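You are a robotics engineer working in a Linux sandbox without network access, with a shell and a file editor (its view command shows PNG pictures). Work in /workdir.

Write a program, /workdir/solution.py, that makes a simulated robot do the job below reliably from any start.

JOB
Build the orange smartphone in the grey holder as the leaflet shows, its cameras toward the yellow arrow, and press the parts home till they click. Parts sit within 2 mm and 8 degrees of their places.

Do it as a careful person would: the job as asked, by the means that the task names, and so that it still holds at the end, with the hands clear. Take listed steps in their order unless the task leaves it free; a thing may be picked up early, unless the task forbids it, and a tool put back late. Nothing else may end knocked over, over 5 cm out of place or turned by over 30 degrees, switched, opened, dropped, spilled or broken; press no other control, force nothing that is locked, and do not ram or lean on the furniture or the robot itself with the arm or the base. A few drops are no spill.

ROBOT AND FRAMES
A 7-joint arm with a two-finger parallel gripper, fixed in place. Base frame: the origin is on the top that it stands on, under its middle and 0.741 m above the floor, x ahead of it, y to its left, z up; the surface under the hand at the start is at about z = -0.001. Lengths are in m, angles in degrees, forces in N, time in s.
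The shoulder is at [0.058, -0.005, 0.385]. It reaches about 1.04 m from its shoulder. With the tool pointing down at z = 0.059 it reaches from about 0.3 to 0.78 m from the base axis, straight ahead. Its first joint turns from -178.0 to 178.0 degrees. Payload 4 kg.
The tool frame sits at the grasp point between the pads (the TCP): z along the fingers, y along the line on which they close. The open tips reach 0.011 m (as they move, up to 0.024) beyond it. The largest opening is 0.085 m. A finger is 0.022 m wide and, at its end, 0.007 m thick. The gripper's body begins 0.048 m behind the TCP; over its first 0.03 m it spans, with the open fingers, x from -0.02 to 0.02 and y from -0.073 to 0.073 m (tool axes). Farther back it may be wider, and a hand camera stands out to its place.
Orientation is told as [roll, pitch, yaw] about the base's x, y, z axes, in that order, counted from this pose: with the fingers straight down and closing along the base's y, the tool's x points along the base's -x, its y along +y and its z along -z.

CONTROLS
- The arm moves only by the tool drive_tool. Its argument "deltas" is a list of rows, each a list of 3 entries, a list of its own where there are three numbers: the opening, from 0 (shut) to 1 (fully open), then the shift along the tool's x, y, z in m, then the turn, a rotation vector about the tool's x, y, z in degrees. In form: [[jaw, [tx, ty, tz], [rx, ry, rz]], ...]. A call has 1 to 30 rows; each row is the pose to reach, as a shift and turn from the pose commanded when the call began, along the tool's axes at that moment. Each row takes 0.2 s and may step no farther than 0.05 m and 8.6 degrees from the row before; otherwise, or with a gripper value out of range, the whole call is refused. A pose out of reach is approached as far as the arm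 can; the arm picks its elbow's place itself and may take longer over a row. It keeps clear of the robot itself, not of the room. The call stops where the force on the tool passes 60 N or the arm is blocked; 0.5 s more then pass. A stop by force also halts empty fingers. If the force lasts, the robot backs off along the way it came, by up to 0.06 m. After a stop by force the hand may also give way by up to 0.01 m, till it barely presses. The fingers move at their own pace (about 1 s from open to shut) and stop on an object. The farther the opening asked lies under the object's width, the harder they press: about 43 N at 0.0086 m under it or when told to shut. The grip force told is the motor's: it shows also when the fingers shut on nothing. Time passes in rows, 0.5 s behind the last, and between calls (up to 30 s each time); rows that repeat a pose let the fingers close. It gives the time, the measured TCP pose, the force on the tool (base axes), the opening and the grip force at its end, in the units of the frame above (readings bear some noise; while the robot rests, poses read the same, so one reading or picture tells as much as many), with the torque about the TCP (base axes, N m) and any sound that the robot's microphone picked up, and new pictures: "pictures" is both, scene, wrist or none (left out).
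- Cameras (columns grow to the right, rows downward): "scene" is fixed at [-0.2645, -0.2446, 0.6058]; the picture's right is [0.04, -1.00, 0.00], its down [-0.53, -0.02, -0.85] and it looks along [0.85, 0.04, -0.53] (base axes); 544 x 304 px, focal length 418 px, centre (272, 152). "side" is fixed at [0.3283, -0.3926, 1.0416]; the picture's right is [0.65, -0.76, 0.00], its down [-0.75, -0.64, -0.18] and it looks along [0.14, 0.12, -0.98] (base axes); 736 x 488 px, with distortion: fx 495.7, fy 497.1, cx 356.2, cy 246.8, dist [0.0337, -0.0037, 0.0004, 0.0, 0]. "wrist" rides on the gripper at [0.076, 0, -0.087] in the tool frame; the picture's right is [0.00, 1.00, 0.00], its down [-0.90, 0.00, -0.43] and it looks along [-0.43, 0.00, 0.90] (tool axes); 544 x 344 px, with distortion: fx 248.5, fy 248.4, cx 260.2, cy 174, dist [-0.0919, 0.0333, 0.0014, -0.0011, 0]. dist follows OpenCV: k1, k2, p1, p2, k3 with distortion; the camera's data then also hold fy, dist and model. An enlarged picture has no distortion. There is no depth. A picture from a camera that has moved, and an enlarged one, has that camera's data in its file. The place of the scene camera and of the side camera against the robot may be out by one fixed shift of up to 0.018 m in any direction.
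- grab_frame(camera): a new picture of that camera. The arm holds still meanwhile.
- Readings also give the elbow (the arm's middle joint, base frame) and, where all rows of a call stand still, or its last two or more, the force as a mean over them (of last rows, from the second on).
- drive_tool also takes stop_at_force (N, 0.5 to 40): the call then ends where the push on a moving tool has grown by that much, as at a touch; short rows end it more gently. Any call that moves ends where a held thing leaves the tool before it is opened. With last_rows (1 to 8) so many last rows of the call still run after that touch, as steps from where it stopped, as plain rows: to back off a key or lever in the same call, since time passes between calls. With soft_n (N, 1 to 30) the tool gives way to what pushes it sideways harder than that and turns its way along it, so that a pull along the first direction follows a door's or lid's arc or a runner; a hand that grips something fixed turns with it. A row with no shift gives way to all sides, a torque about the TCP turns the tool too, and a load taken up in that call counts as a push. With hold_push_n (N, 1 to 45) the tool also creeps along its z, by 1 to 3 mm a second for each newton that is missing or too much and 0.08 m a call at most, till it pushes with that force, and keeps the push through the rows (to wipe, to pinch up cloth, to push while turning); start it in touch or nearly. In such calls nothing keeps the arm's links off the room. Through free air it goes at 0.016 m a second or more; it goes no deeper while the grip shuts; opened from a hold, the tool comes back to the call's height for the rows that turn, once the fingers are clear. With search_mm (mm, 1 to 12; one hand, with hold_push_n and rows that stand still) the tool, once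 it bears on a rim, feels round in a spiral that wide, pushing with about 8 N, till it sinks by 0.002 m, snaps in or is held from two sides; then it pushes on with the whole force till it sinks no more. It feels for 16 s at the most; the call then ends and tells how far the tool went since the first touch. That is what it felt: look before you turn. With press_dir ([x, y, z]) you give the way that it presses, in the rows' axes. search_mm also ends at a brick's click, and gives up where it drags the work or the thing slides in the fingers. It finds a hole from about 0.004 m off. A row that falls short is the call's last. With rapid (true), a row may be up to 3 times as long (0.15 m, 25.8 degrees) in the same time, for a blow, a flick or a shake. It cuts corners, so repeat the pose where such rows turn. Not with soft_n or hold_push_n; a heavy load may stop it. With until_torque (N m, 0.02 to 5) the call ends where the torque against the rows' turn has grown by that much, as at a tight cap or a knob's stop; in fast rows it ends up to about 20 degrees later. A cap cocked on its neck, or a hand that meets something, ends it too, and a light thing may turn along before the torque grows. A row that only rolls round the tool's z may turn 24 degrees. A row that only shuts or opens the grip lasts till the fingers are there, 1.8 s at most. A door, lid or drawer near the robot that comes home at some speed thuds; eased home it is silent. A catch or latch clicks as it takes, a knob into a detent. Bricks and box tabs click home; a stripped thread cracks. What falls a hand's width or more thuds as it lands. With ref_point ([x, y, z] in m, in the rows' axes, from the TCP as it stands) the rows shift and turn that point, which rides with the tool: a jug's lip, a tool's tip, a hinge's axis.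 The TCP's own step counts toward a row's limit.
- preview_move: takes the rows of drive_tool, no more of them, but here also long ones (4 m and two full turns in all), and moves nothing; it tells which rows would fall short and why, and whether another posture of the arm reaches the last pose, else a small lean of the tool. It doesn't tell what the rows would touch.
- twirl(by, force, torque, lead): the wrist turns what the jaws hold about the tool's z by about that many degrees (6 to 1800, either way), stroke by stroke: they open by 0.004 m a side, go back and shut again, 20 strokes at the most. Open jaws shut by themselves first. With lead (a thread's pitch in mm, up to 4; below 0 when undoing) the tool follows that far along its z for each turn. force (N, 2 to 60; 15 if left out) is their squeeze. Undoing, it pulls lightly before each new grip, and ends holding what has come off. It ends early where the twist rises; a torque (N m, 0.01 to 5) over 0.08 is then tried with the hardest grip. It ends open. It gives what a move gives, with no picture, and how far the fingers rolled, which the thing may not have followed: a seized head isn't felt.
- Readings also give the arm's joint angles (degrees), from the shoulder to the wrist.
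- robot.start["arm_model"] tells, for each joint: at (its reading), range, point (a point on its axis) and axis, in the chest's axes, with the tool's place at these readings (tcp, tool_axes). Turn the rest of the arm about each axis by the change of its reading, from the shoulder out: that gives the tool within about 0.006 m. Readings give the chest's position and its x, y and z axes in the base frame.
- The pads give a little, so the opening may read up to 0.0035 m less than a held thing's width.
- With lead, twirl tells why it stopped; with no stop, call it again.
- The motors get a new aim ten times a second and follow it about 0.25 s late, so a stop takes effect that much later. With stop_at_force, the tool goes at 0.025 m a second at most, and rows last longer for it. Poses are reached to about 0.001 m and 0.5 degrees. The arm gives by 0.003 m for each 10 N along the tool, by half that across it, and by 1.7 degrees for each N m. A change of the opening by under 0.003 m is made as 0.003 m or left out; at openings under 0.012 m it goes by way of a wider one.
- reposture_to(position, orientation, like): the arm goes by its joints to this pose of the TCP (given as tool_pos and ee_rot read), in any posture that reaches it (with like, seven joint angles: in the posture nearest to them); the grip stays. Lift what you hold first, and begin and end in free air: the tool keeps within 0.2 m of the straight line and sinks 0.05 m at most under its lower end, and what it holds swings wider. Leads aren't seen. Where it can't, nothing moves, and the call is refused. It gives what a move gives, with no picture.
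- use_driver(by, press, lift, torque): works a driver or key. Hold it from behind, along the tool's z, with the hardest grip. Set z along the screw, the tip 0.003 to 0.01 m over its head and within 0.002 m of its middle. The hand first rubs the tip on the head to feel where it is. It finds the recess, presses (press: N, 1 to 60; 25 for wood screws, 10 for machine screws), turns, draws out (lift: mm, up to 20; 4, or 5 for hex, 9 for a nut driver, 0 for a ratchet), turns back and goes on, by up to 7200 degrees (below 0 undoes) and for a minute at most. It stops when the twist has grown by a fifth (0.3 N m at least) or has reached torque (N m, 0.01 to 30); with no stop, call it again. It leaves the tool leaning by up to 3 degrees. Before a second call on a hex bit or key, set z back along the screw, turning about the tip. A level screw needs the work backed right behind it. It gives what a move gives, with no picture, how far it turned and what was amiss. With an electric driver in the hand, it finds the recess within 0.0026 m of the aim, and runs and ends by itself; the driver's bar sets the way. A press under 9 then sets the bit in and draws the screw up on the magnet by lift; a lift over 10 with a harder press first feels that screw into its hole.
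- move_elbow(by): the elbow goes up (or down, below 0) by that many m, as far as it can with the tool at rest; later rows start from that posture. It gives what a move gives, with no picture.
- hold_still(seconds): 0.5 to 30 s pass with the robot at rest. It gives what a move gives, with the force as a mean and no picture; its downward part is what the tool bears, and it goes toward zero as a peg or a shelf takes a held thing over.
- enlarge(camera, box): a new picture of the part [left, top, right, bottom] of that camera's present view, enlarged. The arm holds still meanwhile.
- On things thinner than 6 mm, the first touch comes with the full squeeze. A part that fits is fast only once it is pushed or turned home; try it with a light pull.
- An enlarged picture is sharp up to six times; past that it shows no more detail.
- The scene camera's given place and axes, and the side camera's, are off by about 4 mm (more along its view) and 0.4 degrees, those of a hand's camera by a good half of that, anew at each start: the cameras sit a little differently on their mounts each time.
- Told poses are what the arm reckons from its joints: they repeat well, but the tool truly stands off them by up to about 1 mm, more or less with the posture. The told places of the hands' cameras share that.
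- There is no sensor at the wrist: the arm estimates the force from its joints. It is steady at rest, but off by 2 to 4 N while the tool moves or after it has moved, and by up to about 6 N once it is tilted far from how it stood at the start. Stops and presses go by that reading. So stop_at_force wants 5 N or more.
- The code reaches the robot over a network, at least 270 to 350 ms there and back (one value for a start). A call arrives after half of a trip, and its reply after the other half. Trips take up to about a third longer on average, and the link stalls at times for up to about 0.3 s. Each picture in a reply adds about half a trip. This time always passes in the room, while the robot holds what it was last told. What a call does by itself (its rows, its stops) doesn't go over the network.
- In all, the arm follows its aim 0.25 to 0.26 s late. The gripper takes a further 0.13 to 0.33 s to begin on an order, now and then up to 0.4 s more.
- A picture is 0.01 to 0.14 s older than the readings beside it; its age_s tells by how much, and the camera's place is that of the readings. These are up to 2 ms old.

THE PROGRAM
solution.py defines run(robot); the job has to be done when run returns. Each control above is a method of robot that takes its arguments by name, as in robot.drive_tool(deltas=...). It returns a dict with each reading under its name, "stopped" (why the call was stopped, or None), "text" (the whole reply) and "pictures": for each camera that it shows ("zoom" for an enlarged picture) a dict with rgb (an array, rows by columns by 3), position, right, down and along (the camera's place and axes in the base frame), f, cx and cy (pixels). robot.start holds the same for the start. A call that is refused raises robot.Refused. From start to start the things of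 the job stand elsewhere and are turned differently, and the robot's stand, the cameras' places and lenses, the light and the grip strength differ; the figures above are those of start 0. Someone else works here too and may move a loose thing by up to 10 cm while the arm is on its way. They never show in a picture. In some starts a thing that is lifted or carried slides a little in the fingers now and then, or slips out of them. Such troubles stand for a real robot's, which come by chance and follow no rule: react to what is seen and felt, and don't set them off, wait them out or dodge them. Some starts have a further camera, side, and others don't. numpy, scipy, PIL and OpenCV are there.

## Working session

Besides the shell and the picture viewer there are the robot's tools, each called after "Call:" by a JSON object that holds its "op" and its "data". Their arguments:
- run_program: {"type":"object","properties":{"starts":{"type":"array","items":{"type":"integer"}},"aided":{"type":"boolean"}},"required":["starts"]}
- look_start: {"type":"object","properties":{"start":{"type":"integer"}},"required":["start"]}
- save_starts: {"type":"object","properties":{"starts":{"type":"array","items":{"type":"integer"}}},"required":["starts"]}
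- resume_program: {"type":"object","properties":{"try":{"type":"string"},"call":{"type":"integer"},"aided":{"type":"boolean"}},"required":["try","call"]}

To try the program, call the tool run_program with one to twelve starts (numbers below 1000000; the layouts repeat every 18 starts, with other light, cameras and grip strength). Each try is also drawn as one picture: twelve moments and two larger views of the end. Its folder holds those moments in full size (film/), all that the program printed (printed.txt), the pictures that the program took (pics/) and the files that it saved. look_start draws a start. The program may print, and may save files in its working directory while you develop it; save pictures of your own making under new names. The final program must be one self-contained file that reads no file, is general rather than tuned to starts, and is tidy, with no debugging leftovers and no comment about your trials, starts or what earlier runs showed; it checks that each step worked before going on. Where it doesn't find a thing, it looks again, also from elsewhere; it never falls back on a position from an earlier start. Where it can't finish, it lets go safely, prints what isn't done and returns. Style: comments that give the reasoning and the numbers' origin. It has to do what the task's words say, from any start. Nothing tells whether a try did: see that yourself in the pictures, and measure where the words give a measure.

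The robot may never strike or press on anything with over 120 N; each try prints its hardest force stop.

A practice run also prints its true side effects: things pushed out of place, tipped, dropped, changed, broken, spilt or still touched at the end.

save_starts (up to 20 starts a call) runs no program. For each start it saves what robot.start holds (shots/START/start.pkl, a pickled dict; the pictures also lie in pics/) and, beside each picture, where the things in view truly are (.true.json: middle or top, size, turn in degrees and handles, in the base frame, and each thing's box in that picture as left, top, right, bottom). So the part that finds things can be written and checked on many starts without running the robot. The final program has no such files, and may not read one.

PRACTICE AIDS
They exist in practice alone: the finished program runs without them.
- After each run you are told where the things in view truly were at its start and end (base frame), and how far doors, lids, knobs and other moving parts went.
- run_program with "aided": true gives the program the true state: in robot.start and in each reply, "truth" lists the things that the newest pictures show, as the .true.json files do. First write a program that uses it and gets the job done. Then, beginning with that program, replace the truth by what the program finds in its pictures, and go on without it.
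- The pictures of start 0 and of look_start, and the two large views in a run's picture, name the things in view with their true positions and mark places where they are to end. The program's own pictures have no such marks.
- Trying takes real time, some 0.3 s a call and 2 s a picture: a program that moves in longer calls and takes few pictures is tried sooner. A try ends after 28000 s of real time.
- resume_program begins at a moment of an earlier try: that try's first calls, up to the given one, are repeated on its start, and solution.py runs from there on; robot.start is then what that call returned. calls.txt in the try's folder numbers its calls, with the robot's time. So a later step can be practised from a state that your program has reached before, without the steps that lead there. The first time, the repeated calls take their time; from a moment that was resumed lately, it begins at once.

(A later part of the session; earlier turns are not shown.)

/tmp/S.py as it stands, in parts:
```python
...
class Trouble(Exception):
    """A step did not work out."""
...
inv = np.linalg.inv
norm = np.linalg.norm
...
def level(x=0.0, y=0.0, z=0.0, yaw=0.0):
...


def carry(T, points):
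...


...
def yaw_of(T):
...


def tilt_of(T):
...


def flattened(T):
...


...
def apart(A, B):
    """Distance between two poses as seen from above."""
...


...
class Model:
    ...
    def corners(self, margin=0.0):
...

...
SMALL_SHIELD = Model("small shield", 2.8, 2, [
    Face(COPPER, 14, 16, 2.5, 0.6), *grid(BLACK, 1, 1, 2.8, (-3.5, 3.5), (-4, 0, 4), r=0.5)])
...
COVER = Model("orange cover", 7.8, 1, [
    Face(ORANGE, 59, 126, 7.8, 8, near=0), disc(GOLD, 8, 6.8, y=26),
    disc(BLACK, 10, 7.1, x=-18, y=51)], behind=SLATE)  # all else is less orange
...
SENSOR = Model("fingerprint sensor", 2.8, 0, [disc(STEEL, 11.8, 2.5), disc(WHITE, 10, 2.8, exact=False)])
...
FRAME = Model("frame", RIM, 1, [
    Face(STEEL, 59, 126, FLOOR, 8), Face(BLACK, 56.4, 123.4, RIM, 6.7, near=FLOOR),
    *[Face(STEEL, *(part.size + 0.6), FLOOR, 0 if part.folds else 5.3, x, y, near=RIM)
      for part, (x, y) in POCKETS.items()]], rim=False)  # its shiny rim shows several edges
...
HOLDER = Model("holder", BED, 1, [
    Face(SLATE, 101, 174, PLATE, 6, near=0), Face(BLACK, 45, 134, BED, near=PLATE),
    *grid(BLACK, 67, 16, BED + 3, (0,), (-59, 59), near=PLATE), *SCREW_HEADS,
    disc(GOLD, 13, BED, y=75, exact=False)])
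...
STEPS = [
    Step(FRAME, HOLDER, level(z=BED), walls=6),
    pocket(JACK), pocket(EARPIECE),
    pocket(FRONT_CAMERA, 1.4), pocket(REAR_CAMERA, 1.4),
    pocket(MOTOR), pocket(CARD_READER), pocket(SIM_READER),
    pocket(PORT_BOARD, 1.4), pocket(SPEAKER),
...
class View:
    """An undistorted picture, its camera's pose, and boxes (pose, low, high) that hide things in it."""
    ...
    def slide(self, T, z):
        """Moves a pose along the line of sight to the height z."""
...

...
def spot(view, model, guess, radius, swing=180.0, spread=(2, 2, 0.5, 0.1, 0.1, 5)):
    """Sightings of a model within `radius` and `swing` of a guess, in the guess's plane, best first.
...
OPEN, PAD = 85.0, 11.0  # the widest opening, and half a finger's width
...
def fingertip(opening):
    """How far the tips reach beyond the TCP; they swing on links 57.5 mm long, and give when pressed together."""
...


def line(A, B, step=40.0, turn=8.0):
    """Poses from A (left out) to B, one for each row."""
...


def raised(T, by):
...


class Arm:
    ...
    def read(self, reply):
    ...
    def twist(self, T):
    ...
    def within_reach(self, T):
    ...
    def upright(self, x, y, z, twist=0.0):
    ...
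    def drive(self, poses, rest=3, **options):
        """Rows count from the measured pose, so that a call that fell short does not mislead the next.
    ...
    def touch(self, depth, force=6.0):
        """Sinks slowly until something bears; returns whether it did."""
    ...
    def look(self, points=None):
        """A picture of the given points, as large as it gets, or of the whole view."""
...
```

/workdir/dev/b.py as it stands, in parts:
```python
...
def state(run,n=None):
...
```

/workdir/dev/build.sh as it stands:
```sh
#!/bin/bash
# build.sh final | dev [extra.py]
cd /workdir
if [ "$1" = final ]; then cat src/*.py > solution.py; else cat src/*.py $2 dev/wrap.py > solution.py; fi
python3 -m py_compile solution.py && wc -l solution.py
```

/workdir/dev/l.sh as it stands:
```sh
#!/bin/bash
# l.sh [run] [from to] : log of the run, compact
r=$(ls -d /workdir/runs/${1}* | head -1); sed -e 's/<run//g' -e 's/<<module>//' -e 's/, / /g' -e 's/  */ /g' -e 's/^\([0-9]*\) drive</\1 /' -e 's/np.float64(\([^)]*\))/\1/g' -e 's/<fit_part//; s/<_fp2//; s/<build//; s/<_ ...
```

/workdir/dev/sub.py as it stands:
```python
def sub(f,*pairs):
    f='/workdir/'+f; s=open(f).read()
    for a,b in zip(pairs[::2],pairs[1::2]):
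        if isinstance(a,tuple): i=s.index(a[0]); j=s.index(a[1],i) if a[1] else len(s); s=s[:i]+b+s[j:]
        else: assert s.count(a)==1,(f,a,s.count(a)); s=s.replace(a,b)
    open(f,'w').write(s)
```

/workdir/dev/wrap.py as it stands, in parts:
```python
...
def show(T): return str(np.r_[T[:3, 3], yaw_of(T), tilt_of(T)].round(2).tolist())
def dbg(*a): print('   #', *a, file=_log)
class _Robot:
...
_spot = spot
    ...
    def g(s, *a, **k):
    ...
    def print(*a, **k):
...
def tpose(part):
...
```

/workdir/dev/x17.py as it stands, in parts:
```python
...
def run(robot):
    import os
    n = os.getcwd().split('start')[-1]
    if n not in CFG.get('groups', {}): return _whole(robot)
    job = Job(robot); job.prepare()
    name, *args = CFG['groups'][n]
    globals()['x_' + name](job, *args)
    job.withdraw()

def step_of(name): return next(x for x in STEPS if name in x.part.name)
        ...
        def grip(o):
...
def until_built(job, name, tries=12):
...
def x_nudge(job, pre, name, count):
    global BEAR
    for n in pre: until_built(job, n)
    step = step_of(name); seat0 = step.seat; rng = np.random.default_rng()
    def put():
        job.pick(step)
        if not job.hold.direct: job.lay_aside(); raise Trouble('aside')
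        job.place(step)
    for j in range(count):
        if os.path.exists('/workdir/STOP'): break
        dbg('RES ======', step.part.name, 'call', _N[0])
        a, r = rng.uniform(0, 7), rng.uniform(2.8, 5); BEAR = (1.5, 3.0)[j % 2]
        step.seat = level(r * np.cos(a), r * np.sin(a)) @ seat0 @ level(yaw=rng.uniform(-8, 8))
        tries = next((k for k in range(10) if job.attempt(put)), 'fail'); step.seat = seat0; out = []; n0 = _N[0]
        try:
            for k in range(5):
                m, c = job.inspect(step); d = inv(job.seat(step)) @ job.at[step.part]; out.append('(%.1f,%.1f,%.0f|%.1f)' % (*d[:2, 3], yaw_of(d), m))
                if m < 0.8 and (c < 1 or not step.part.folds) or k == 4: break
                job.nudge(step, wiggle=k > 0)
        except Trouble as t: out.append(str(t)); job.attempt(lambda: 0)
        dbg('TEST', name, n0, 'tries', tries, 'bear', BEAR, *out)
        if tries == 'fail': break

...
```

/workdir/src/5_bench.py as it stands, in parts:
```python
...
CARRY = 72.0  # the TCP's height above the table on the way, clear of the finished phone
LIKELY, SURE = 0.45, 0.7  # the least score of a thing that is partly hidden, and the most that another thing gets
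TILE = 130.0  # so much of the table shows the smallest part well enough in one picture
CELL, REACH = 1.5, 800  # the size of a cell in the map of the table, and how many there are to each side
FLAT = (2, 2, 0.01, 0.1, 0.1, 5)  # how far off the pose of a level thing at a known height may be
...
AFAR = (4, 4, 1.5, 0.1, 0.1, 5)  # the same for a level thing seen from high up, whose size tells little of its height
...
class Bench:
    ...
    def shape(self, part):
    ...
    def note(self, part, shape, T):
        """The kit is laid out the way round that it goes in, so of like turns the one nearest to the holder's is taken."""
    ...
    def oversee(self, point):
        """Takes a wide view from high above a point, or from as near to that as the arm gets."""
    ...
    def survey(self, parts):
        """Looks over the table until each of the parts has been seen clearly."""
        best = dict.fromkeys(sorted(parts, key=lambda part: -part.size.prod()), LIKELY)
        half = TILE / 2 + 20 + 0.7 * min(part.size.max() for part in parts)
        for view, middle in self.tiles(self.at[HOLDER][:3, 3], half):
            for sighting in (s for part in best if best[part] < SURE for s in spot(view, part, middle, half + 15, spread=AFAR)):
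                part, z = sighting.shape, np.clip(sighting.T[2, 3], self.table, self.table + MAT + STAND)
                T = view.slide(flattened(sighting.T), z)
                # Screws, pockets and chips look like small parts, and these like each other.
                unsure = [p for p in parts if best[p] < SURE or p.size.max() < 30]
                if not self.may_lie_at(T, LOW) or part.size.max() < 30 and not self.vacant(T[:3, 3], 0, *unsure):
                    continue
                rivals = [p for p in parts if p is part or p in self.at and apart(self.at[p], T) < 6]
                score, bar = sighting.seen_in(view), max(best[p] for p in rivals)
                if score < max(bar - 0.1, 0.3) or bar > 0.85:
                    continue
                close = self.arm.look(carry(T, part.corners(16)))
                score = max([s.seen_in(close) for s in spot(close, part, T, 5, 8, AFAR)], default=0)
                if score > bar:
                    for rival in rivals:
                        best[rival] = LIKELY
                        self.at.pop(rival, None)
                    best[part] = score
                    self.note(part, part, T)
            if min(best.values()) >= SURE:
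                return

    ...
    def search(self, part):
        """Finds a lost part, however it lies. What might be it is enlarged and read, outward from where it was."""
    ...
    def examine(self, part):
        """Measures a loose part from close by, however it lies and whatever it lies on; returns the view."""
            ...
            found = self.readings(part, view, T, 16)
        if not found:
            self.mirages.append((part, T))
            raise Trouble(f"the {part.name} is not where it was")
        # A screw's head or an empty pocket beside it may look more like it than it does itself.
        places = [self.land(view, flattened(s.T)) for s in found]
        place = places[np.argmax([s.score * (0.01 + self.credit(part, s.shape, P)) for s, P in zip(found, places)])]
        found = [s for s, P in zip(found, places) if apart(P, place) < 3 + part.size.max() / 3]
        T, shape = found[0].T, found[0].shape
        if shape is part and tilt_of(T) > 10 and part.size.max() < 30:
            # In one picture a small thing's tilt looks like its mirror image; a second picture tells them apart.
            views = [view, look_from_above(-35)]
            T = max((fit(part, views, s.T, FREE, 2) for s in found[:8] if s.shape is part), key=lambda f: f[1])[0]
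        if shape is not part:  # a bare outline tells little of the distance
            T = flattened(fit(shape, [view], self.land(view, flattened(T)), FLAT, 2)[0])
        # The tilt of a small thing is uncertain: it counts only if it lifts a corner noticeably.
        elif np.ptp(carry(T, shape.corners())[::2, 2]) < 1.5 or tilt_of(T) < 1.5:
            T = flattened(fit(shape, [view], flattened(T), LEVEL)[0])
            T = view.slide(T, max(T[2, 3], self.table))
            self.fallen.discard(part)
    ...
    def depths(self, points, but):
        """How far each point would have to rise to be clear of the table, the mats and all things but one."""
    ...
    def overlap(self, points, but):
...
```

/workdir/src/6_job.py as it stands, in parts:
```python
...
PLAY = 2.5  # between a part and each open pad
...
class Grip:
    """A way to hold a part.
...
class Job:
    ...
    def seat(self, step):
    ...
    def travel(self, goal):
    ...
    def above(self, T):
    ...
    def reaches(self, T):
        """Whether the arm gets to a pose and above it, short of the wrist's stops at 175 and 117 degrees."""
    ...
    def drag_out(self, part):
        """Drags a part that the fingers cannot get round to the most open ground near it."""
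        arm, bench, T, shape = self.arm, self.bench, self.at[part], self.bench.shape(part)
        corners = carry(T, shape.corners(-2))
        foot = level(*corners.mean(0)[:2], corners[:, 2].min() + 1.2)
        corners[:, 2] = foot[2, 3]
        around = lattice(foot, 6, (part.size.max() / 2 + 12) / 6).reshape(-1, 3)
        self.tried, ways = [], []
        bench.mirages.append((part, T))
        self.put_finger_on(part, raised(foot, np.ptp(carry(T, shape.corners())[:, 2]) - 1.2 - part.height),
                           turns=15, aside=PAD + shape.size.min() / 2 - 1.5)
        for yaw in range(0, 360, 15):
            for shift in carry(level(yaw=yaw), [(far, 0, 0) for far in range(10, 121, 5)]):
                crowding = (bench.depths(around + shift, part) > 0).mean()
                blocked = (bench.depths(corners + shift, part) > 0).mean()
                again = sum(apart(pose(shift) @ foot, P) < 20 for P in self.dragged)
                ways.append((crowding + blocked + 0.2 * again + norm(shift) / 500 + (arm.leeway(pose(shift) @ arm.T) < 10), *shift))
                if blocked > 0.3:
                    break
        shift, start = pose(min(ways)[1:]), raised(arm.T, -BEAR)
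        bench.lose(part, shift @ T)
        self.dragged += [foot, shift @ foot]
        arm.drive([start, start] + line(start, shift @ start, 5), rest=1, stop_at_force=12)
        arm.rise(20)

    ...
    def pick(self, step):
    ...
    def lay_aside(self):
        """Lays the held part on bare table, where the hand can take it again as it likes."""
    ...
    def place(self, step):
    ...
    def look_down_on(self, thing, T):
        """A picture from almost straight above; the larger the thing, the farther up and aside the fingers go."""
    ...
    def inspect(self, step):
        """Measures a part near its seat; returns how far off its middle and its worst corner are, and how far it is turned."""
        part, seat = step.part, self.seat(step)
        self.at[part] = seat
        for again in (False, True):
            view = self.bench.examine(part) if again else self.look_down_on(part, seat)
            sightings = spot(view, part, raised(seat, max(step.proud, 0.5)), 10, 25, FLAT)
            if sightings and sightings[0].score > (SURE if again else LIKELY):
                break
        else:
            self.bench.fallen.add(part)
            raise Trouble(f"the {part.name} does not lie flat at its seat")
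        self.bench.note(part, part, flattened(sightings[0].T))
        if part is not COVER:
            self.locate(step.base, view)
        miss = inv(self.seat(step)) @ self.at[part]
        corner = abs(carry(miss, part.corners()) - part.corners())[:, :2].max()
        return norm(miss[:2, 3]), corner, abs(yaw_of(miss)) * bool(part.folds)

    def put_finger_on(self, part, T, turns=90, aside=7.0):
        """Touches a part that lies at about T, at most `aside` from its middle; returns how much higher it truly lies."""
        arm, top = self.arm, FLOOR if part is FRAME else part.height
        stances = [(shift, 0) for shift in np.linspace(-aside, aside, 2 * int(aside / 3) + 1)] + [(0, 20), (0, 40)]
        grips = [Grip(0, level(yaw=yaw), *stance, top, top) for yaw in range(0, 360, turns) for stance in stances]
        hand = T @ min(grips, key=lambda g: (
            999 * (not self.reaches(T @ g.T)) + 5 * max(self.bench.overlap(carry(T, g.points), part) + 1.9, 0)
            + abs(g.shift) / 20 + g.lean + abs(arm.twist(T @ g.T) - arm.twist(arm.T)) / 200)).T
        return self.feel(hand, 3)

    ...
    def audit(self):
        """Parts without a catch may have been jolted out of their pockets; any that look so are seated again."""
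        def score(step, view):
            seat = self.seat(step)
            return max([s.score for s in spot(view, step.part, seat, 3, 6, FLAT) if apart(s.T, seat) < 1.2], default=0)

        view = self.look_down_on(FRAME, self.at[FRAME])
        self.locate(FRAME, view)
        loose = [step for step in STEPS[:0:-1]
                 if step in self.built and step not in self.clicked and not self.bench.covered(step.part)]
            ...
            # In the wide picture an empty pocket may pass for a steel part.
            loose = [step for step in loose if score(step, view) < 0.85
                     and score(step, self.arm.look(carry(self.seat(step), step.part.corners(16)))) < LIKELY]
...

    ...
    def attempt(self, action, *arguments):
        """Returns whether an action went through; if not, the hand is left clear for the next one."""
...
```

```bash
cd /workdir && cat >> dev/x17.py <<'EOF'

def x_release(job, pre, name, variants):
    arm, bench = job.arm, job.bench
    for n in pre: until_built(job, n)
    step = step_of(name); part = step.part; home = None; clicks = arm.clicks
    class S(Step):
        release = property(lambda s: V[0])
    step.__class__ = S; let = job.let_go; info = []
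    def let_go():
        hold = job.hold
        if len(V) > 1: arm.drive(line(arm.T, raised(arm.T, V[1] - V[0]), 1))
        d = inv(job.seat(step)) @ arm.T @ hold.T; info.append('at(%.2f,%.2f,%.1f,%.1f|t%.1f)' % (*d[:3, 3], yaw_of(d), tilt_of(d)))
        job.at[part], job.hold = arm.T @ hold.T, None
        arm.grip(hold.grip.width + 2 * PLAY - 1)
        v = arm.look(carry(job.seat(step), part.corners(24))); s = _spot(v, part, raised(job.seat(step), step.proud), 8, 25, FLAT)
        d = inv(job.seat(step)) @ s[0].T if s and s[0].score > .3 else None
        info.append('open%d(%.1f,%.1f,%.0f)' % (v.n, *d[:2, 3], yaw_of(d)) if d is not None else 'open%d(X)' % v.n)
        arm.drive(line(arm.T, raised(arm.T, hold.grip.side + 9), 10))
    for V in itertools.cycle(variants):
        if os.path.exists('/workdir/STOP') or arm.clicks != clicks: break
        dbg('RES ======', part.name, 'call', _N[0]); del info[:]
        def take():
            job.pick(step)
            if not job.hold.direct: job.lay_aside(); raise Trouble('aside')
        def back():
            take(); hand = home @ inv(job.hold.T)
            job.travel(raised(hand, 5)); arm.touch(9); job.let_go()
        if home is not None and not any(job.attempt(back) for k in range(6)): break
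        def put():
            nonlocal home
            take()
            if home is None: home = bench.stands[part][0]
            job.let_go = let_go
            try: job.place(step)
            finally: job.let_go = let
            F = job.at[step.base if step.base is COVER else FRAME]
            try:
                job.inspect(step); d = inv(job.seat(step)) @ job.at[part]; info.append('end(%.1f,%.1f,%.0f) %s base%.1f' % (*d[:2, 3], yaw_of(d), 'OFF' if norm(d[:2, 3]) > 1.2 else 'ok', apart(F, job.at[step.base if step.base is COVER else FRAME])))
            except Trouble as t: info.append('end(X) OFF'); raise
        job.attempt(put)
        if info: dbg('TEST', name, V, *info)
EOF
sed -i "s/job = Job(robot); job.prepare()/name, *args = CFG['groups'][n]\n    if name == 'release': STEPS[:] = [x for x in STEPS if any(k in x.part.name for k in args[0] + [args[1]])]\n    job = Job(robot); job.prepare()/" dev/x17.py
sed -i "s/m, c = job.inspect(step)/m, c, _ = job.inspect(step)/" dev/x17.py
cat > /tmp/e.py <<'EOF'
exec(open('dev/sub.py').read())
sub('src/6_job.py',
'''        stances = [(shift, 0) for shift in np.linspace(-aside, aside, 2 * int(aside / 3) + 1)] + [(0, 20), (0, 40)]
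        grips = [Grip(0, level(yaw=yaw), *stance, top, top) for yaw in range(0, 360, turns) for stance in stances]
        hand = T @ min(grips, key=lambda g: (
            999 * (not self.reaches(T @ g.T)) + 5 * max(self.bench.overlap(carry(T, g.points), part) + 1.9, 0)
            + abs(g.shift) / 20 + g.lean + abs(arm.twist(T @ g.T) - arm.twist(arm.T)) / 200)).T
''',
'''        stances = [(shift, 0) for shift in np.linspace(-along, along, 2 * int(along / 3) + 1)] + [(0, 20), (0, 40)]
        grips = [Grip(0, level(yaw=yaw) @ level(y=y), *stance, top, top)
                 for yaw in range(0, 360, turns) for y in {0, across, -across} for stance in stances]
        hand = T @ min(grips, key=lambda g: (
            999 * (not self.reaches(T @ g.T)) + 5 * max(self.bench.overlap(carry(T, g.points), part) + 1.9, 0) + g.lean
            + abs(g.shift) / 20 + norm(g.origin[:2, 3]) / 10 + abs(arm.twist(T @ g.T) - arm.twist(arm.T)) / 200)).T
''',
'''    def put_finger_on(self, part, T, turns=90, aside=7.0):
        """Touches a part that lies at about T, at most `aside` from its middle; returns how much higher it truly lies."""
''',
'''    def put_finger_on(self, part, T, turns=90, along=7.0, across=0.0):
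        """Touches a part that lies at about T; returns how much higher it truly lies.

        To keep clear of other things, the pads may stand so far off its middle, `along` and `across` their width.
        """
''',
'''                           turns=15, aside=PAD + shape.size.min() / 2 - 1.5)
''',
'''                           turns=15, along=PAD + shape.size.min() / 2 - 1.5, across=shape.size.min() / 4)
''')
sub('src/5_bench.py',
'''        T, shape = found[0].T, found[0].shape
''',
'''        T, shape = found[0].T, found[0].shape
        if found[0].score > CERTAIN:
            self.mirages = [(p, P) for p, P in self.mirages if p is not part]
''',
'''LIKELY, SURE = 0.45, 0.7  # the least score of a thing that is partly hidden, and the most that another thing gets
''',
'''LIKELY, SURE = 0.45, 0.7  # the least score of a thing that is partly hidden, and the most that another thing gets
CERTAIN = 0.85  # a score that leaves no doubt
''', 'or bar > 0.85:', 'or bar > CERTAIN:')
sub('src/6_job.py', 'score(step, view) < 0.85', 'score(step, view) < CERTAIN')
EOF
python3 /tmp/e.py; cat dev/b.py; dev/w.sh 084 3 0.9 121:774r 121:775 121:778 123:444 123:448r 115:770
```

```text
from load import *
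import re
def state(run,n=None):
    fs=sorted(glob.glob(f'/workdir/runs/{run}/state/*.pkl'),key=lambda f:int(f.split('/')[-1][:-4]))
    d=pickle.load(open(f'/workdir/runs/{run}/state/{n}.pkl' if n else fs[0],'rb'))
    d['start'] = pickle.load(open(d['dir'] + '/state/start.pk', 'rb')); d['over'] = [pickle.load(open(d['dir'] + f'/state/over{j}.pk', 'rb')) for j in range(d['nover'])]
    M={m.name:m for m in [HOLDER]+[x.part for x in STEPS]}
    s=Job(types.SimpleNamespace(start=d['start'])); s.arm.mount,s.bench.table=d['mount'],d['table']
    s.bench.stands,s.bench.last=({M[k]:b for k,b in d[f].items()} for f in('stands','last'))
    s.at.update({M[k]:T for k,T in d['at'].items()}); s.bench.mats=np.unpackbits(d['mats'])[:s.bench.mats.size].reshape(s.bench.mats.shape)-.5
    s.built=[STEPS[k] for k in d['built']]; s.bench.fallen={M[k] for k in d['fallen']}
    s.bench.shapes={M[k]:([M[k]]+M[k].overturned)[j] for k,j in d['shapes'].items()}; s.bench.mirages=[(M[k],T) for k,T in d['mirages']]; s.arm.T,s.arm.joints,s.tried=d['T'],d['joints'],d['tried']
    for vd,a in d['over']:
        v=View.__new__(View); v.__dict__=vd; s.bench.overviews.append((v,a))
    return s
```

View /tmp/m.png

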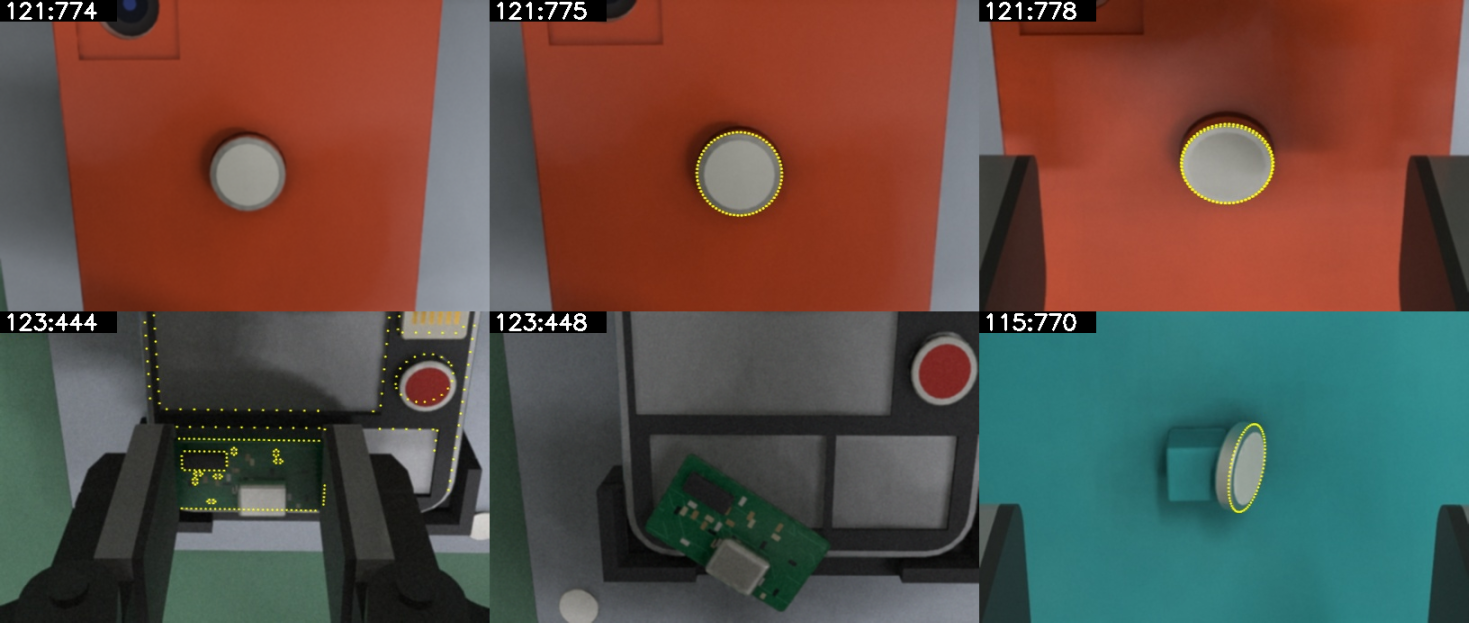

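```bash
cd /workdir && cat > /tmp/e.py <<'EOF'
exec(open('dev/sub.py').read())
sub('src/6_job.py',
'''        part, seat = step.part, self.seat(step)
        self.at[part] = seat
        for again in (False, True):
            view = self.bench.examine(part) if again else self.look_down_on(part, seat)
            sightings = spot(view, part, raised(seat, max(step.proud, 0.5)), 10, 25, FLAT)
''',
'''        part, seat = step.part, raised(self.seat(step), max(step.proud, 0.5))
        self.at[part] = seat
        for again in (False, True):
            view = self.bench.examine(part) if again else self.look_down_on(part, seat)
            sightings = spot(view, part, seat, 10, 25, AFAR if part is SENSOR else FLAT)  # its bevel may or may not show
''',
'''        self.bench.note(part, part, flattened(sightings[0].T))
''',
'''        self.bench.note(part, part, view.slide(flattened(sightings[0].T), seat[2, 3]))
''')
EOF
python3 /tmp/e.py; cat dev/load.py; cd dev && cat > /tmp/t.py <<'EOF'
from b import *
import time
s=state('084_start121',776); step=STEPS[-2]
for n in (774,775,793):
    v=View.__new__(View); v.__dict__=pickle.load(open(f'/workdir/runs/084_start121/v/{n}.pkl','rb')); v.rgb=v.rgb.astype(np.float32)
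    seat=raised(s.seat(step),1.2)
    for sp in FLAT,AFAR: print(n,[(round(x.score,2),(inv(seat)@x.T)[:3,3].round(2)) for x in spot(v,SENSOR,seat,10,25,sp)[:1]])
s=state('084_start124',559); s.at[SMALL_SHIELD]=level(654.46,327.77,-5.14,-72.57)
def feel(h,d): print('hand',h[:3,3],yaw_of(h)); raise SystemExit(time.time()-t)
s.feel=feel; t=time.time(); s.drag_out(SMALL_SHIELD)
EOF
PYTHONPATH=. python3 /tmp/t.py
```

```text
import glob,sys,types,pickle,json,time
sys.path.insert(0,'/workdir/dev')
from mont import mont
open('/tmp/S.py','w').write(''.join(open(f).read() for f in sorted(glob.glob('/workdir/src/*.py'))))
sys.path.insert(0,'/tmp')
from S import *
np.set_printoptions(precision=2,suppress=True,linewidth=200)
def show(T): return np.r_[T[:3,3],yaw_of(T),tilt_of(T)].round(1)
def truth(i):
    T={}
    for f in glob.glob(f'/workdir/shots/{i}/pics/*.true.json'):
        for t in json.load(open(f))['things']: T[t['name']]=t
    return T
def view(run,n):
    d=pickle.load(open(sorted(glob.glob(f'/workdir/runs/{run}*'))[0]+f'/v/{n}.pkl','rb')); v=View.__new__(View); v.__dict__=d; v.rgb=v.rgb.astype(np.float32); return v
def overlay(v,items,scale=2):
    im=cv2.resize(np.ascontiguousarray(v.rgb[...,::-1].astype(np.uint8)),None,fx=scale,fy=scale,interpolation=cv2.INTER_CUBIC)
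    for model,T in items:
        P=carry(T,edges_of(model,T,v.T[:3,3])[0])
        for p in v.pixels(P)[v.shows(P)]: cv2.circle(im,tuple(int(round(((x+.5)*scale-.5)*16)) for x in p),14,(0,255,255),-1,cv2.LINE_AA,4)
    return imTraceback (most recent call last):
  File "/tmp/t.py", line 1, in <module>
    from b import *
  File "/workdir/dev/b.py", line 1, in <module>
    from load import *
  File "/workdir/dev/load.py", line 3, in <module>
    from mont import mont
  File "/workdir/dev/mont.py", line 1, in <module>
    import sys,cv2,numpy as np
ModuleNotFoundError: No module named 'cv2'
```

```bash
cd /workdir/dev && echo $PYTHONPATH; cp /tmp/t.py t.py && python3 t.py
```

```text
774 [(np.float64(0.23), array([0.36, 0.12, 0.  ]))]
774 [(np.float64(1.0), array([0.2 , 0.98, 3.31]))]
775 [(np.float64(0.23), array([0.34, 0.13, 0.  ]))]
775 [(np.float64(1.0), array([0.18, 0.97, 3.24]))]
793 [(np.float64(0.33), array([-0.2 ,  0.01,  0.  ]))]
793 [(np.float64(1.0), array([0.07, 0.88, 3.46]))]
hand [654.46 327.77  21.2 ] 90.01.1524062156677246
```

```bash
cd /workdir/dev && cat > t.py <<'EOF'
from b import *
s=state('084_start124',559); T=s.at[SMALL_SHIELD]=level(654.46,327.77,-5.14,-72.57)
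print(show(inv(s.at[HOLDER])@T), s.bench.table, show(s.at[HOLDER]))
P=np.array([(x,327.8,-5.14) for x in np.arange(638,672,1.5)]); print(np.c_[P[:,0],s.bench.depths(P,SMALL_SHIELD)].T)
EOF
python3 t.py; cd ..; dev/l.sh 084_start124 567 572 | cut -c1-260;  grep "RES feel" runs/084_start124/log.txt | head -30
```

```text
[ 62.   65.9  -0.  -70.2   0. ] -5.136352085016746 [589.8 264.5  -5.1  -2.4   0. ]
[[638.   639.5  641.   642.5  644.   645.5  647.   648.5  650.   651.5  653.   654.5  656.   657.5  659.   660.5  662.   663.5  665.   666.5  668.   669.5  671.  ]
 [ 11.21  11.21  11.21  11.21   0.     0.     0.     0.     0.     0.     0.     0.     0.     0.     0.     0.     0.     0.     3.8    3.8    3.8    3.8    3.8 ]]
567 follow<travel<travel<feel 13 t 1109.7 [654.6 327.6 66.8] [0.3 0.0 -89.9] F [-1.3 0.1 -1.3] o 0.0 35.8 [28 71 -3 46 4 62 60] 
568 follow<move<travel<travel<feel 5 t 1111.5 [653.8 328.1 26.5] [-0.4 0.0 -89.9] F [0.3 0.3 -0.6] o 0.0 35.1 [28 75 -3 44 4 60 60] 
569 touch<feel<g<put_finger_on<drag_out 15 {stop_at_force: 6.0} t 1114.2 [654.5 327.6 22.3] [-0.4 0.0 -89.9] F [-2.0 -0.3 -0.1] o 0.0 35.7 row 9y 
 # RES feel 569 z -1.24 off 1.10
570 drag_out<g<approach<pick 12 {stop_at_force: 12} t 1117.2 [650.3 356.6 22.1] [0.3 0.0 -89.8] F [0.3 2.1 -2.7] o 0.0 35.8 row 10 
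571 rise<drag_out<g<approach<pick 6 t 1119.2 [651.0 353.1 42.2] [0.1 -0.3 -90.0] F [-1.0 -1.0 -1.7] o 0.0 35.3 
 # RES drag
572 follow<travel<oversee<tiles<search 16 t 1123.3 [625.2 359.9 310.5] [0.1 0.0 -57.4] F [-0.6 0.5 -0.4] o 0.0 35.6 [30 58 -8 30 7 92 88] 
   # RES feel 14 z 8.16 off 0.18
   # RES feel 19 z 18.86 off -0.39
   # RES feel 156 z 21.16 off -1.50
   # RES feel 194 z 25.26 off -1.50
   # RES feel 222 z 24.46 off -1.50
   # RES feel 251 z 26.46 off -0.10
   # RES feel 283 z 27.36 off -0.20
   # RES feel 318 z 24.56 off -1.40
   # RES feel 347 z 24.16 off -1.60
   # RES feel 375 z 24.36 off -1.40
   # RES feel 418 z 26.76 off 0.00
   # RES feel 456 z 25.26 off -1.50
   # RES feel 488 z 24.96 off -0.20
   # RES feel 528 z 27.26 off 0.10
   # RES feel 569 z -1.24 off 1.10
   # RES feel 581 z -1.04 off 1.30
   # RES feel 593 z -1.34 off 1.00
   # RES feel 639 z -1.24 off 1.10
   # RES feel 786 z -1.14 off 1.20
   # RES feel 1236 z -1.14 off 1.20
```

```bash
cd /workdir/dev && cat moved.py; python3 moved.py 084_start124 "small shield" teal holder | tail -20; cd ..; python3 dev/s.py 08 | grep -o "[a-z ]*:.*DRAG.*" | cut -c1-260 | head -30
```

```text
"""moved.py RUN_startN name...: when the truth of things changed"""
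import sys,glob,pickle,numpy as np
fs=sorted(glob.glob(f'/workdir/runs/{sys.argv[1]}/v/*.pkl'),key=lambda f:int(f.split('/')[-1][:-4])); last={}
for f in fs:
    d=pickle.load(open(f,'rb'))
    for k,t in d['truth'].items():
        if any(n in k for n in sys.argv[2:]):
            c=np.array(t['centre'])*1000
            if k in last and np.linalg.norm(c-last[k])>2.5: print(d['n'],k,c,t['yaw'],t.get('tilt',0))
            if k not in last or np.linalg.norm(c-last[k])>2.5: last[k]=c
547 small shield [602. 295.  36.] -4.0 4
550 small shield [602. 295.  30.] -4.0 5
554 small shield [655. 328.  -4.] -72.0 0
 small shi: (y0 s3) z2.5 DRAG S@740 (y0 s3) [-1.6 -.6 -1] z0.4 NUDGE [.7 -.0 1] z-0.0 snap@14
 memory ca: S@358 back@360 z0.6 DRAG S@369 (y-90) !memory card reader is not where it was
 camera gl: (y-90 aside'tip0') back@1094 (y-90 aside'tip0') z2.1 DRAG S@1104 (y-90) back@1106 (y-90 aside'tip0') !fingers missed camera glass
 camera gl: (y90 aside'tip0') back@1149 (y90 aside'tip0') z3.7 DRAG S@1158 (y90) back@1160 (y90 aside'tip0') !fingers missed camera glass
 camera gl: (y-90 aside'tip0') back@1195 (y-90 aside'tip0') z4.1 DRAG S@1205 (y-90) back@1207 (y-90 aside'tip0') !fingers missed camera glass
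 camera gl: (y90 aside'tip0') back@1250 (y90 s-3 aside'tip0') z4.8 DRAG S@1259 (y90) back@1261 (y90 aside'tip0') !fingers missed camera glass
 memory ca: (y-90 s6 L65 aside'tip-57') back@441 (y-90 s6 L65 aside'tip-57') z0.3 DRAG S@450 (y-90) back@452 (y-90 s6 L65 aside'tip-57') back@454 !fingers missed memory card reader
 memory ca: (y-90 s6 L65 aside'tip-57') back@573 (y-90 s6 L65 aside'tip-57') z0.4 DRAG S@582 (y-90) back@584 (y-90 s6 L65 aside'tip-57') back@586 !fingers missed memory card reader
 memory ca: (y-90 s6 L65 aside'tip-57') back@704 (y-90 s6 L65 aside'tip-57') z0.5 DRAG S@713 (y-90) back@715 (y-90 aside'tip0')
 narrow br: (y180 s-15 aside'tip-4') tilt4@1230 (y180 s-15 aside'tip-4') z-1.6 DRAG S@1239 (y-90 s3) tilt4@1241 (y180 s-15 aside'tip-4') tilt4@1245 !fingers missed narrow bracket
 narrow br: (y180 aside'tip-4') tilt4@1310 (y180 aside'tip-3') z-1.2 DRAG S@1319 (y180) tilt3@1321 (y180 s-15 aside'tip-3') tilt4@1325 !fingers missed narrow bracket
 narrow br: (y180 s-15 aside'tip-4') tilt4@1390 (y180 aside'tip-4') z-1.3 DRAG S@1399 (y180) tilt4@1401 (y180 s-15 aside'tip-4') tilt4@1405
 frame: S@135 tilt8@137 z-3.4 DRAG S@149 (y-90 s62) tilt5@151 (y-90 aside'tip-4') tilt5@155 DROP !forced
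 vibration: S@469 back@471 z0.5 DRAG !vibration motor is not in sight
 rear came: (y180 L65 aside'tip-57') back@746 (y180 s3 L65 aside'tip-57') !T 749 earpiece BAD (0.3, -0.4, 0, 8) z-2.2 !T 750 earpiece ok (0.3, -0.4, 0, 0) DRAG !rear camera is not in sight
 memory ca: S@482 (y180 s11) z0.8 DRAG S@494 (y-90 L4) ~0.7 [.2 .2 0] z-1.3
 headphone: S@373 (y0 s-8) tilt90@375 (y180 s-8 aside'tip55') tilt89@379 z4.5 DRAG !headphone jack is not in sight
 headphone: S@749 (y-90 s-13) tilt90@751 (y180 s-8 L25 aside'tip55') tilt90@755 (y180 s-9 aside'tip55') tilt88@757 z5.2 DRAG !headphone jack is not in sight
 small shi: (y0 s6) !fingers missed small shield (y0 s6) !fingers missed small shield SURVEY@342[] (y0 s6) !fingers missed small shield (y180 s13 L-4) z-0.8 DRAG S@365 (y0 s3) !fingers missed small shield (y0 s6) !fingers missed small shield SURVEY@446[] (y0 s
 small shi: (y180) !fingers missed small shield (y90) !fingers missed small shield SURVEY@376[] (y0) !fingers missed small shield (y-90) z-1.0 snap@-0/drag_out DRAG S@396 (y0 s3) !fingers missed small shield (y0 s6) !arm stopped in row 1: held thing left tool;
 camera gl: (y-90) tilt5@436 (y180 aside'tip5') tilt5@443 (y180 aside'tip5') !arm stopped in row 1: held thing left tool; comman (y180 aside'tip5') tilt5@452 (y180 aside'tip5') !fingers missed camera glass !arm does not get to its aim; looking elsewhere SURVEY
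 frame: S@116 tilt8@118 (y90 s-62 aside'tip-1') tilt7@122 z-3.7 DRAG S@131 tilt8@133 (y90 s62 aside'tip-0') tilt8@137
 earpiece: S@368 (y-90 s10) z1.6 DRAG S@379 (y-90) [-.1 .3 1] z-1.6
 rear came: S@556 back@558 z-0.5 DRAG S@567 (y-90 s12) back@569 z-0.8 DRAG !                                                        ^^^^^^^^^^ !calls 590 real 2702 cpu 615
 fingerpri: (y0) z1.5 DRAG S@299 (y0) !fingers missed fingerprint sensor (y90) !fingers missed fingerprint sensor SURVEY@373[] (y0) z1.1 DRAG S@385 (y0) !fingers missed fingerprint sensor (y-90) !fingers missed fingerprint sensor SURVEY@526[] (y0) z1.4 DRAG S@
 memory ca: S@593 z-0.3 DRAG S@604 (y-90 L25 aside'tip25') tilt8@608 (y90 s3 L-16 aside'tip-22')
 small shi: S@564 z1.1 DRAG S@576 z1.3 DRAG S@588 z1.0 DRAG S@634 z1.1 DRAG S@781 z1.2 DRAG !there is no way to take small shield
 small shi: S@1231 z1.2 DRAG !                                                        ^^^^^^^^^^ !calls 1325 real 4002 cpu 1788
```

```bash
cd /workdir/dev && cat > t.py <<'EOF'
from b import *
import ast
for r in sorted(glob.glob('/workdir/runs/084*')):
    run=r.split('/')[-1]; s=state(run); out=[]
    for l in open(r+'/log.txt'):
        m=re.search(r'====== (.*) call',l)
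        if m: part=m[1]
        if 'touch<pick' in l:
            p,rot=[ast.literal_eval(x) for x in re.findall(r'\[[^\]]*\]',l)[:2]]; o=float(re.search(r' o (\S+)',l)[1])
            if max(map(abs,rot[:2]))<1.5: out.append('%s %.1f'%(part[:4],p[2]-fingertip(o)-s.bench.table))
    print(run,*out)
EOF
python3 t.py
```

```text
084_start113 fram 3.6 head 3.7 earp 3.7 fron 3.5 rear 3.4 vibr 3.8 memo 3.6 sim  3.6 char 3.7 main 3.6 larg 3.7 smal 3.6 batt -0.1 narr 3.8 oran -0.2 fing 3.7 came 3.6
084_start114 fram 3.5 head 3.7 earp 3.5 fron 3.5 rear 3.7 vibr 3.7 memo 3.6 sim  3.6 char 3.7 main 3.8 larg 4.0 smal 3.9 wide -0.2 narr 4.0 oran -0.3 fing 3.5 came 3.4
084_start115 fram 3.9 head 3.8 earp 3.9 fron 3.9 rear 3.7 vibr 3.7 memo 3.8 sim  4.0 char 4.0 loud 3.7 main 3.8 larg 3.8 smal 3.8 batt 4.0 wide -0.1 oran -0.3 came 3.5
084_start116 fram 3.7 head 3.6 earp 3.7 fron 3.5 rear 3.8 vibr 3.9 memo 3.9 sim  3.8 loud 3.6 main 3.9 larg 4.0 smal 3.9 batt 3.8 wide -0.1 oran -0.2 came 3.8
084_start117 fram 4.0 head 3.8 earp 4.0 fron 4.0 rear 3.9 vibr 3.9 memo 3.9 sim  3.8 char 3.7 main 4.1 larg 4.3 larg 4.0 smal 4.0 batt 0.2 wide 0.3 narr 4.2 oran -0.1 fing 3.8 came 3.9
084_start119 fram 3.8 head 3.9 earp 4.0 fron 3.9 rear 3.8 vibr 3.9 memo 3.8 sim  3.7 char 4.0 loud 3.9 main 3.8 larg 3.8 smal 3.9 batt 3.8 wide -0.1 narr 3.9 oran -0.1 fing 3.6 came 3.7
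084_start120 fram 4.0 head 4.1 earp 3.9 fron 4.0 rear 4.0 vibr 4.0 memo 4.1 sim  4.1 char 4.2 main 4.0 larg 4.0 smal 4.2 batt -0.0 wide 0.3 narr 4.2 narr 4.2 oran 0.1 fing 4.0 came 4.0
084_start121 fram 4.1 head 3.9 earp 3.9 fron 4.1 rear 3.8 vibr 3.7 memo 4.2 sim  4.2 char 3.8 loud 3.9 main 3.9 larg 4.1 smal 3.9 wide 0.2 narr 3.9 oran -0.0 fing 3.9 came 3.8
084_start122 fram 4.0 head 4.4 earp 4.1 fron 4.3 rear 4.1 vibr 4.0 memo 4.2 sim  4.2 char 4.2 main 4.4 larg 4.6 smal 4.6 batt 0.1 wide 0.3 narr 3.8 oran 0.4 fing 3.4 came 3.9
084_start123 fram 3.6 head 3.8 earp 3.6 fron 3.8 rear 3.9 vibr 3.9 memo 3.9 sim  3.8 char 3.9 main 3.9 larg 3.9 smal 3.9 batt 0.2 wide -0.0 narr 3.9 came 3.7
084_start124 fram 4.1 head 3.9 earp 3.9 fron 3.9 rear 3.6 vibr 3.8 memo 3.8 sim  4.0 char 3.8 loud 3.8 main 3.9 larg 3.8 smal 4.0
084_start125 fram 4.0 head 3.8 earp 3.7 fron 3.7 rear 3.7 vibr 3.9 memo 3.8 sim  3.8 char 3.7 loud 3.8 main 3.9 larg 3.7 smal 3.7 batt 4.0 wide 3.7 narr 3.9 oran 0.2 fing 3.8 came 4.0
```

```bash
cd /workdir; grep -A1 -E "^(639|786|1236) " runs/084_start124/log.txt | cut -c1-200; grep -E "^(640|787|1237) " runs/084_start124/log.txt | cut -c1-200; ls runs/084_start124/film; grep -h -B1 -A1 "RES feel" runs/08[13]*/log.txt | grep -A1 "put_finger_on<drag_out" | grep -v "^--" | sed 's/touch<.*6.0}//' | paste - - | cut -c1-170 | head -40
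```

```text
639 drive<touch<feel<g<put_finger_on<drag_out 15 {'stop_at_force': 6.0} t 1352.5 [654.4, 328.2, 22.3] [-0.1, 0.2, -89.7] F [1.6, -1.5, -0.2] o 0.0 38.9  row 10: the force on the tool changed b 
   # RES feel 639 z -1.24 off 1.10
--
786 drive<touch<feel<g<put_finger_on<drag_out 15 {'stop_at_force': 6.0} t 1819.3 [655.3, 328.6, 22.4] [-0.1, 0.1, -90.2] F [-0.9, 1.9, -1.9] o 0.0 39.7  row 8: the force on the tool changed by 
   # RES feel 786 z -1.14 off 1.20
--
1236 drive<touch<feel<g<put_finger_on<drag_out 15 {'stop_at_force': 6.0} t 3259.7 [654.3, 328.6, 22.4] [0.0, 0.3, -90.0] F [-1.5, 0.1, -2.2] o 0.0 35.5  row 9: the force on the tool changed by 
   # RES feel 1236 z -1.14 off 1.20
640 drive<drag_out<g<approach<pick<fit_part 23 {'stop_at_force': 12} t 1354.6 [653.2, 333.9, 22.5] [-0.1, 0.3, -89.7] F [-1.4, 2.9, 1.5] o 0.0 39.0  row 5: the force on the tool changed by 
787 drive<drag_out<g<approach<pick<fit_part 12 {'stop_at_force': 12} t 1821.5 [651.8, 338.7, 22.7] [-0.2, 0.3, -90.1] F [-1.7, 2.2, 0.1] o 0.0 39.4  row 6: the force on the tool changed by 
1237 drive<drag_out<g<approach<pick<fit_part 18 {'stop_at_force': 12} t 3262.8 [647.6, 360.5, 20.6] [0.2, 0.0, -90.0] F [-2.0, 4.8, -3.3] o 0.0 35.4  row 10: the force on the tool changed b 
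00_0s.png
01_67s.png
02_154s.png
03_317s.png
04_615s.png
05_842s.png
06_1285s.png
07_1754s.png
08_2277s.png
09_2664s.png
10_3115s.png
11_3550s.png
358 drive< t 679.0 [330.4, -487.9, 48.5] [0.2, 0.1, -89.7] F [-1.5, 0.0, 2.3] o 0.0 32.7  row 11: the force on the tool changed b 	   # RES feel 358 z 24.96 off -0.79
459 drive< t 873.2 [330.9, -487.6, 48.6] [0.0, 0.2, -89.8] F [-1.2, -0.3, 0.9] o 0.0 33.4  row 11: the force on the tool changed b 	   # RES feel 459 z 25.06 off -1.17
560 drive< t 1070.4 [330.5, -488.1, 48.7] [0.0, -0.1, -89.7] F [-0.8, 0.7, 1.5] o 0.0 32.6  row 12: the force on the tool changed b 	   # RES feel 560 z 25.16 off -0.69
390 drive< t 713.5 [393.2, -67.2, 49.6] [-0.1, -0.1, -135.1] F [2.0, 0.7, 1.1] o 0.0 35.8  row 10: the force on the tool changed b 	   # RES feel 390 z 26.06 off -1.01
486 drive< t 881.4 [389.6, -70.1, 48.2] [0.0, 0.2, -134.9] F [2.1, 0.7, 0.2] o 0.0 35.8  row 8: the force on the tool changed by 	   # RES feel 486 z 24.66 off 1.68
592 drive< t 1068.6 [389.4, -69.7, 48.3] [0.5, 0.0, -134.9] F [1.8, 1.1, 0.5] o 0.0 36.2  row 7: the force on the tool changed by 	   # RES feel 592 z 24.76 off 2.00
603 drive< t 1231.6 [446.6, -66.4, 50.3] [-0.4, 0.2, 60.0] F [0.8, 1.0, 1.6] o 0.0 23.9  row 15: the force on the tool changed b {'stops so far': '2, the hardest at 60 N'
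934 drive< t 1913.7 [451.2, -102.8, 29.0] [-0.3, 0.1, -75.3] F [-1.3, -0.1, 1.3] o 0.0 31.7  row 9: the force on the tool changed by {'stops so far': '2, the hardest at 6
125 drive< t 240.0 [468.9, -181.5, 27.1] [-0.3, 0.0, 45.0] F [1.0, 1.0, 2.5] o 0.0 40.1  row 15: the force on the tool changed b 	   # RES feel 125 z 3.56 off -3.70
373 drive< t 987.7 [644.9, 143.5, 31.3] [-0.1, -0.3, -15.2] F [-0.4, 0.3, 0.4] o 0.0 32.5  row 9: the force on the tool changed by 	   # RES feel 373 z 7.76 off 1.59
561 drive< t 1515.6 [662.4, 225.6, 33.0] [0.2, 0.1, -179.9] F [-1.3, 0.6, 1.4] o 0.0 32.8  row 10: the force on the tool changed b 	   # RES feel 561 z 9.46 off -0.50
572 drive< t 1557.2 [676.0, 206.3, 21.7] [0.1, 0.2, -29.9] F [0.5, -1.6, 0.9] o 0.0 35.1  row 10: the force on the tool changed b 	   # RES feel 572 z -1.84 off -0.80
293 drive< t 546.5 [412.0, -0.5, 52.1] [-0.1, -0.2, -120.0] F [0.0, -0.1, -1.0] o 0.0 41.0  row 8: the force on the tool changed by 	   # RES feel 293 z 28.56 off 1.54
378 drive< t 695.1 [411.1, -0.5, 51.9] [-0.1, 0.1, -119.9] F [0.5, 1.2, -0.2] o 0.0 40.7  row 9: the force on the tool changed by 	   # RES feel 378 z 28.36 off 1.14
531 drive< t 1008.8 [411.9, -0.3, 52.1] [-0.1, 0.4, -119.9] F [-0.4, -0.8, 0.0] o 0.0 41.0  row 9: the force on the tool changed by 	   # RES feel 531 z 28.56 off 1.42
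706 drive< t 1360.0 [410.6, -0.3, 52.1] [0.2, 0.0, -119.7] F [1.0, 0.0, -0.9] o 0.0 40.6  row 9: the force on the tool changed by 	   # RES feel 706 z 28.56 off 1.40
598 drive< t 1401.0 [317.8, -499.0, 25.0] [0.0, -0.1, 105.0] F [-0.9, 2.1, 2.9] o 0.0 33.2  row 10: the force on the tool changed b 	   # RES feel 598 z 1.46 off -0.32
```

```bash
cd /workdir && cat >> dev/x17.py <<'EOF'

def x_drag(job, pre, names, spots):
    global BEAR
    arm, bench = job.arm, job.bench
    for n in pre: until_built(job, n)
    for name, at in zip(names, itertools.cycle(spots)):
        if os.path.exists('/workdir/STOP'): break
        step = step_of(name); part = step.part; dbg('RES ======', part.name, 'call', _N[0])
        def go():
            global BEAR
            job.pick(step)
            if at is None: job.lay_aside()
            else:
                P = job.at[HOLDER] @ level(at[0], at[1], 13, at[2]); job.travel(P @ inv(job.hold.T)); job.let_go()
            for BEAR in (1.5, 3.0, 1.5):
                job.travel(arm.within_reach(job.above(arm.upright(*job.at[part][:3, 3])))); bench.examine(part); A, t = tpose(part); n0 = _N[0]
                feel = job.feel; z = []
                job.feel = lambda *a: z.append((feel(*a), arm.T)) or z[0][0]
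                try: job.drag_out(part)
                finally: job.feel = feel
                aim = bench.last[part]; stop = arm.T; bench.oversee(aim[:3, 3]); arm.look(carry(aim, part.corners(30))); arm.look(carry(A, part.corners(30))); B = tpose(part)[0]
                dbg('TEST', name, n0, 'bear', BEAR, 'at', carry(inv(job.at[HOLDER]), A[:3, 3]).round(0), t, 'felt %.1f' % (z[0][1][2, 3] - fingertip(0) - bench.table), 'finger', (z[0][1] - A)[:2, 3].round(0), 'aim', (aim - A)[:2, 3].round(0), 'went', (stop - z[0][1])[:2, 3].round(0), 'got', (B - A)[:2, 3].round(0))
                bench.note(part, part, B)
            job.pick(step); job.lay_aside()
        job.attempt(go)
EOF
sed -i "s/    if name == 'release': STEPS.*/    if name in ('release', 'drag'): STEPS[:] = [x for x in STEPS if any(k in x.part.name for k in args[0] + (args[1] if name == 'drag' else [args[1]]))]/" dev/x17.py
python3 - <<'EOF'
import json
V=[[4.4],[7.0],[4.4],[4.4,1.9]]
g={str(n):["release",["frame","main"],"small",V] for n in (124,80,126,127,128)}
g.update({str(n):["release",["frame","cover"],"glass",V] for n in (113,115,129,131,132)})
g["142"]=["drag",["frame"],["small","glass","memory","sensor","earpiece","large","front"],[[62,66,-70],None]]
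g["130"]=["drag",["frame"],["small","glass","memory","sensor","earpiece","large","front"],[None]]
json.dump({"tries":99,"real":2400,"calls":1300,"groups":g},open('dev/cfg.json','w'))
EOF
dev/build.sh dev dev/x17.py
```

```text
2230 solution.py
```

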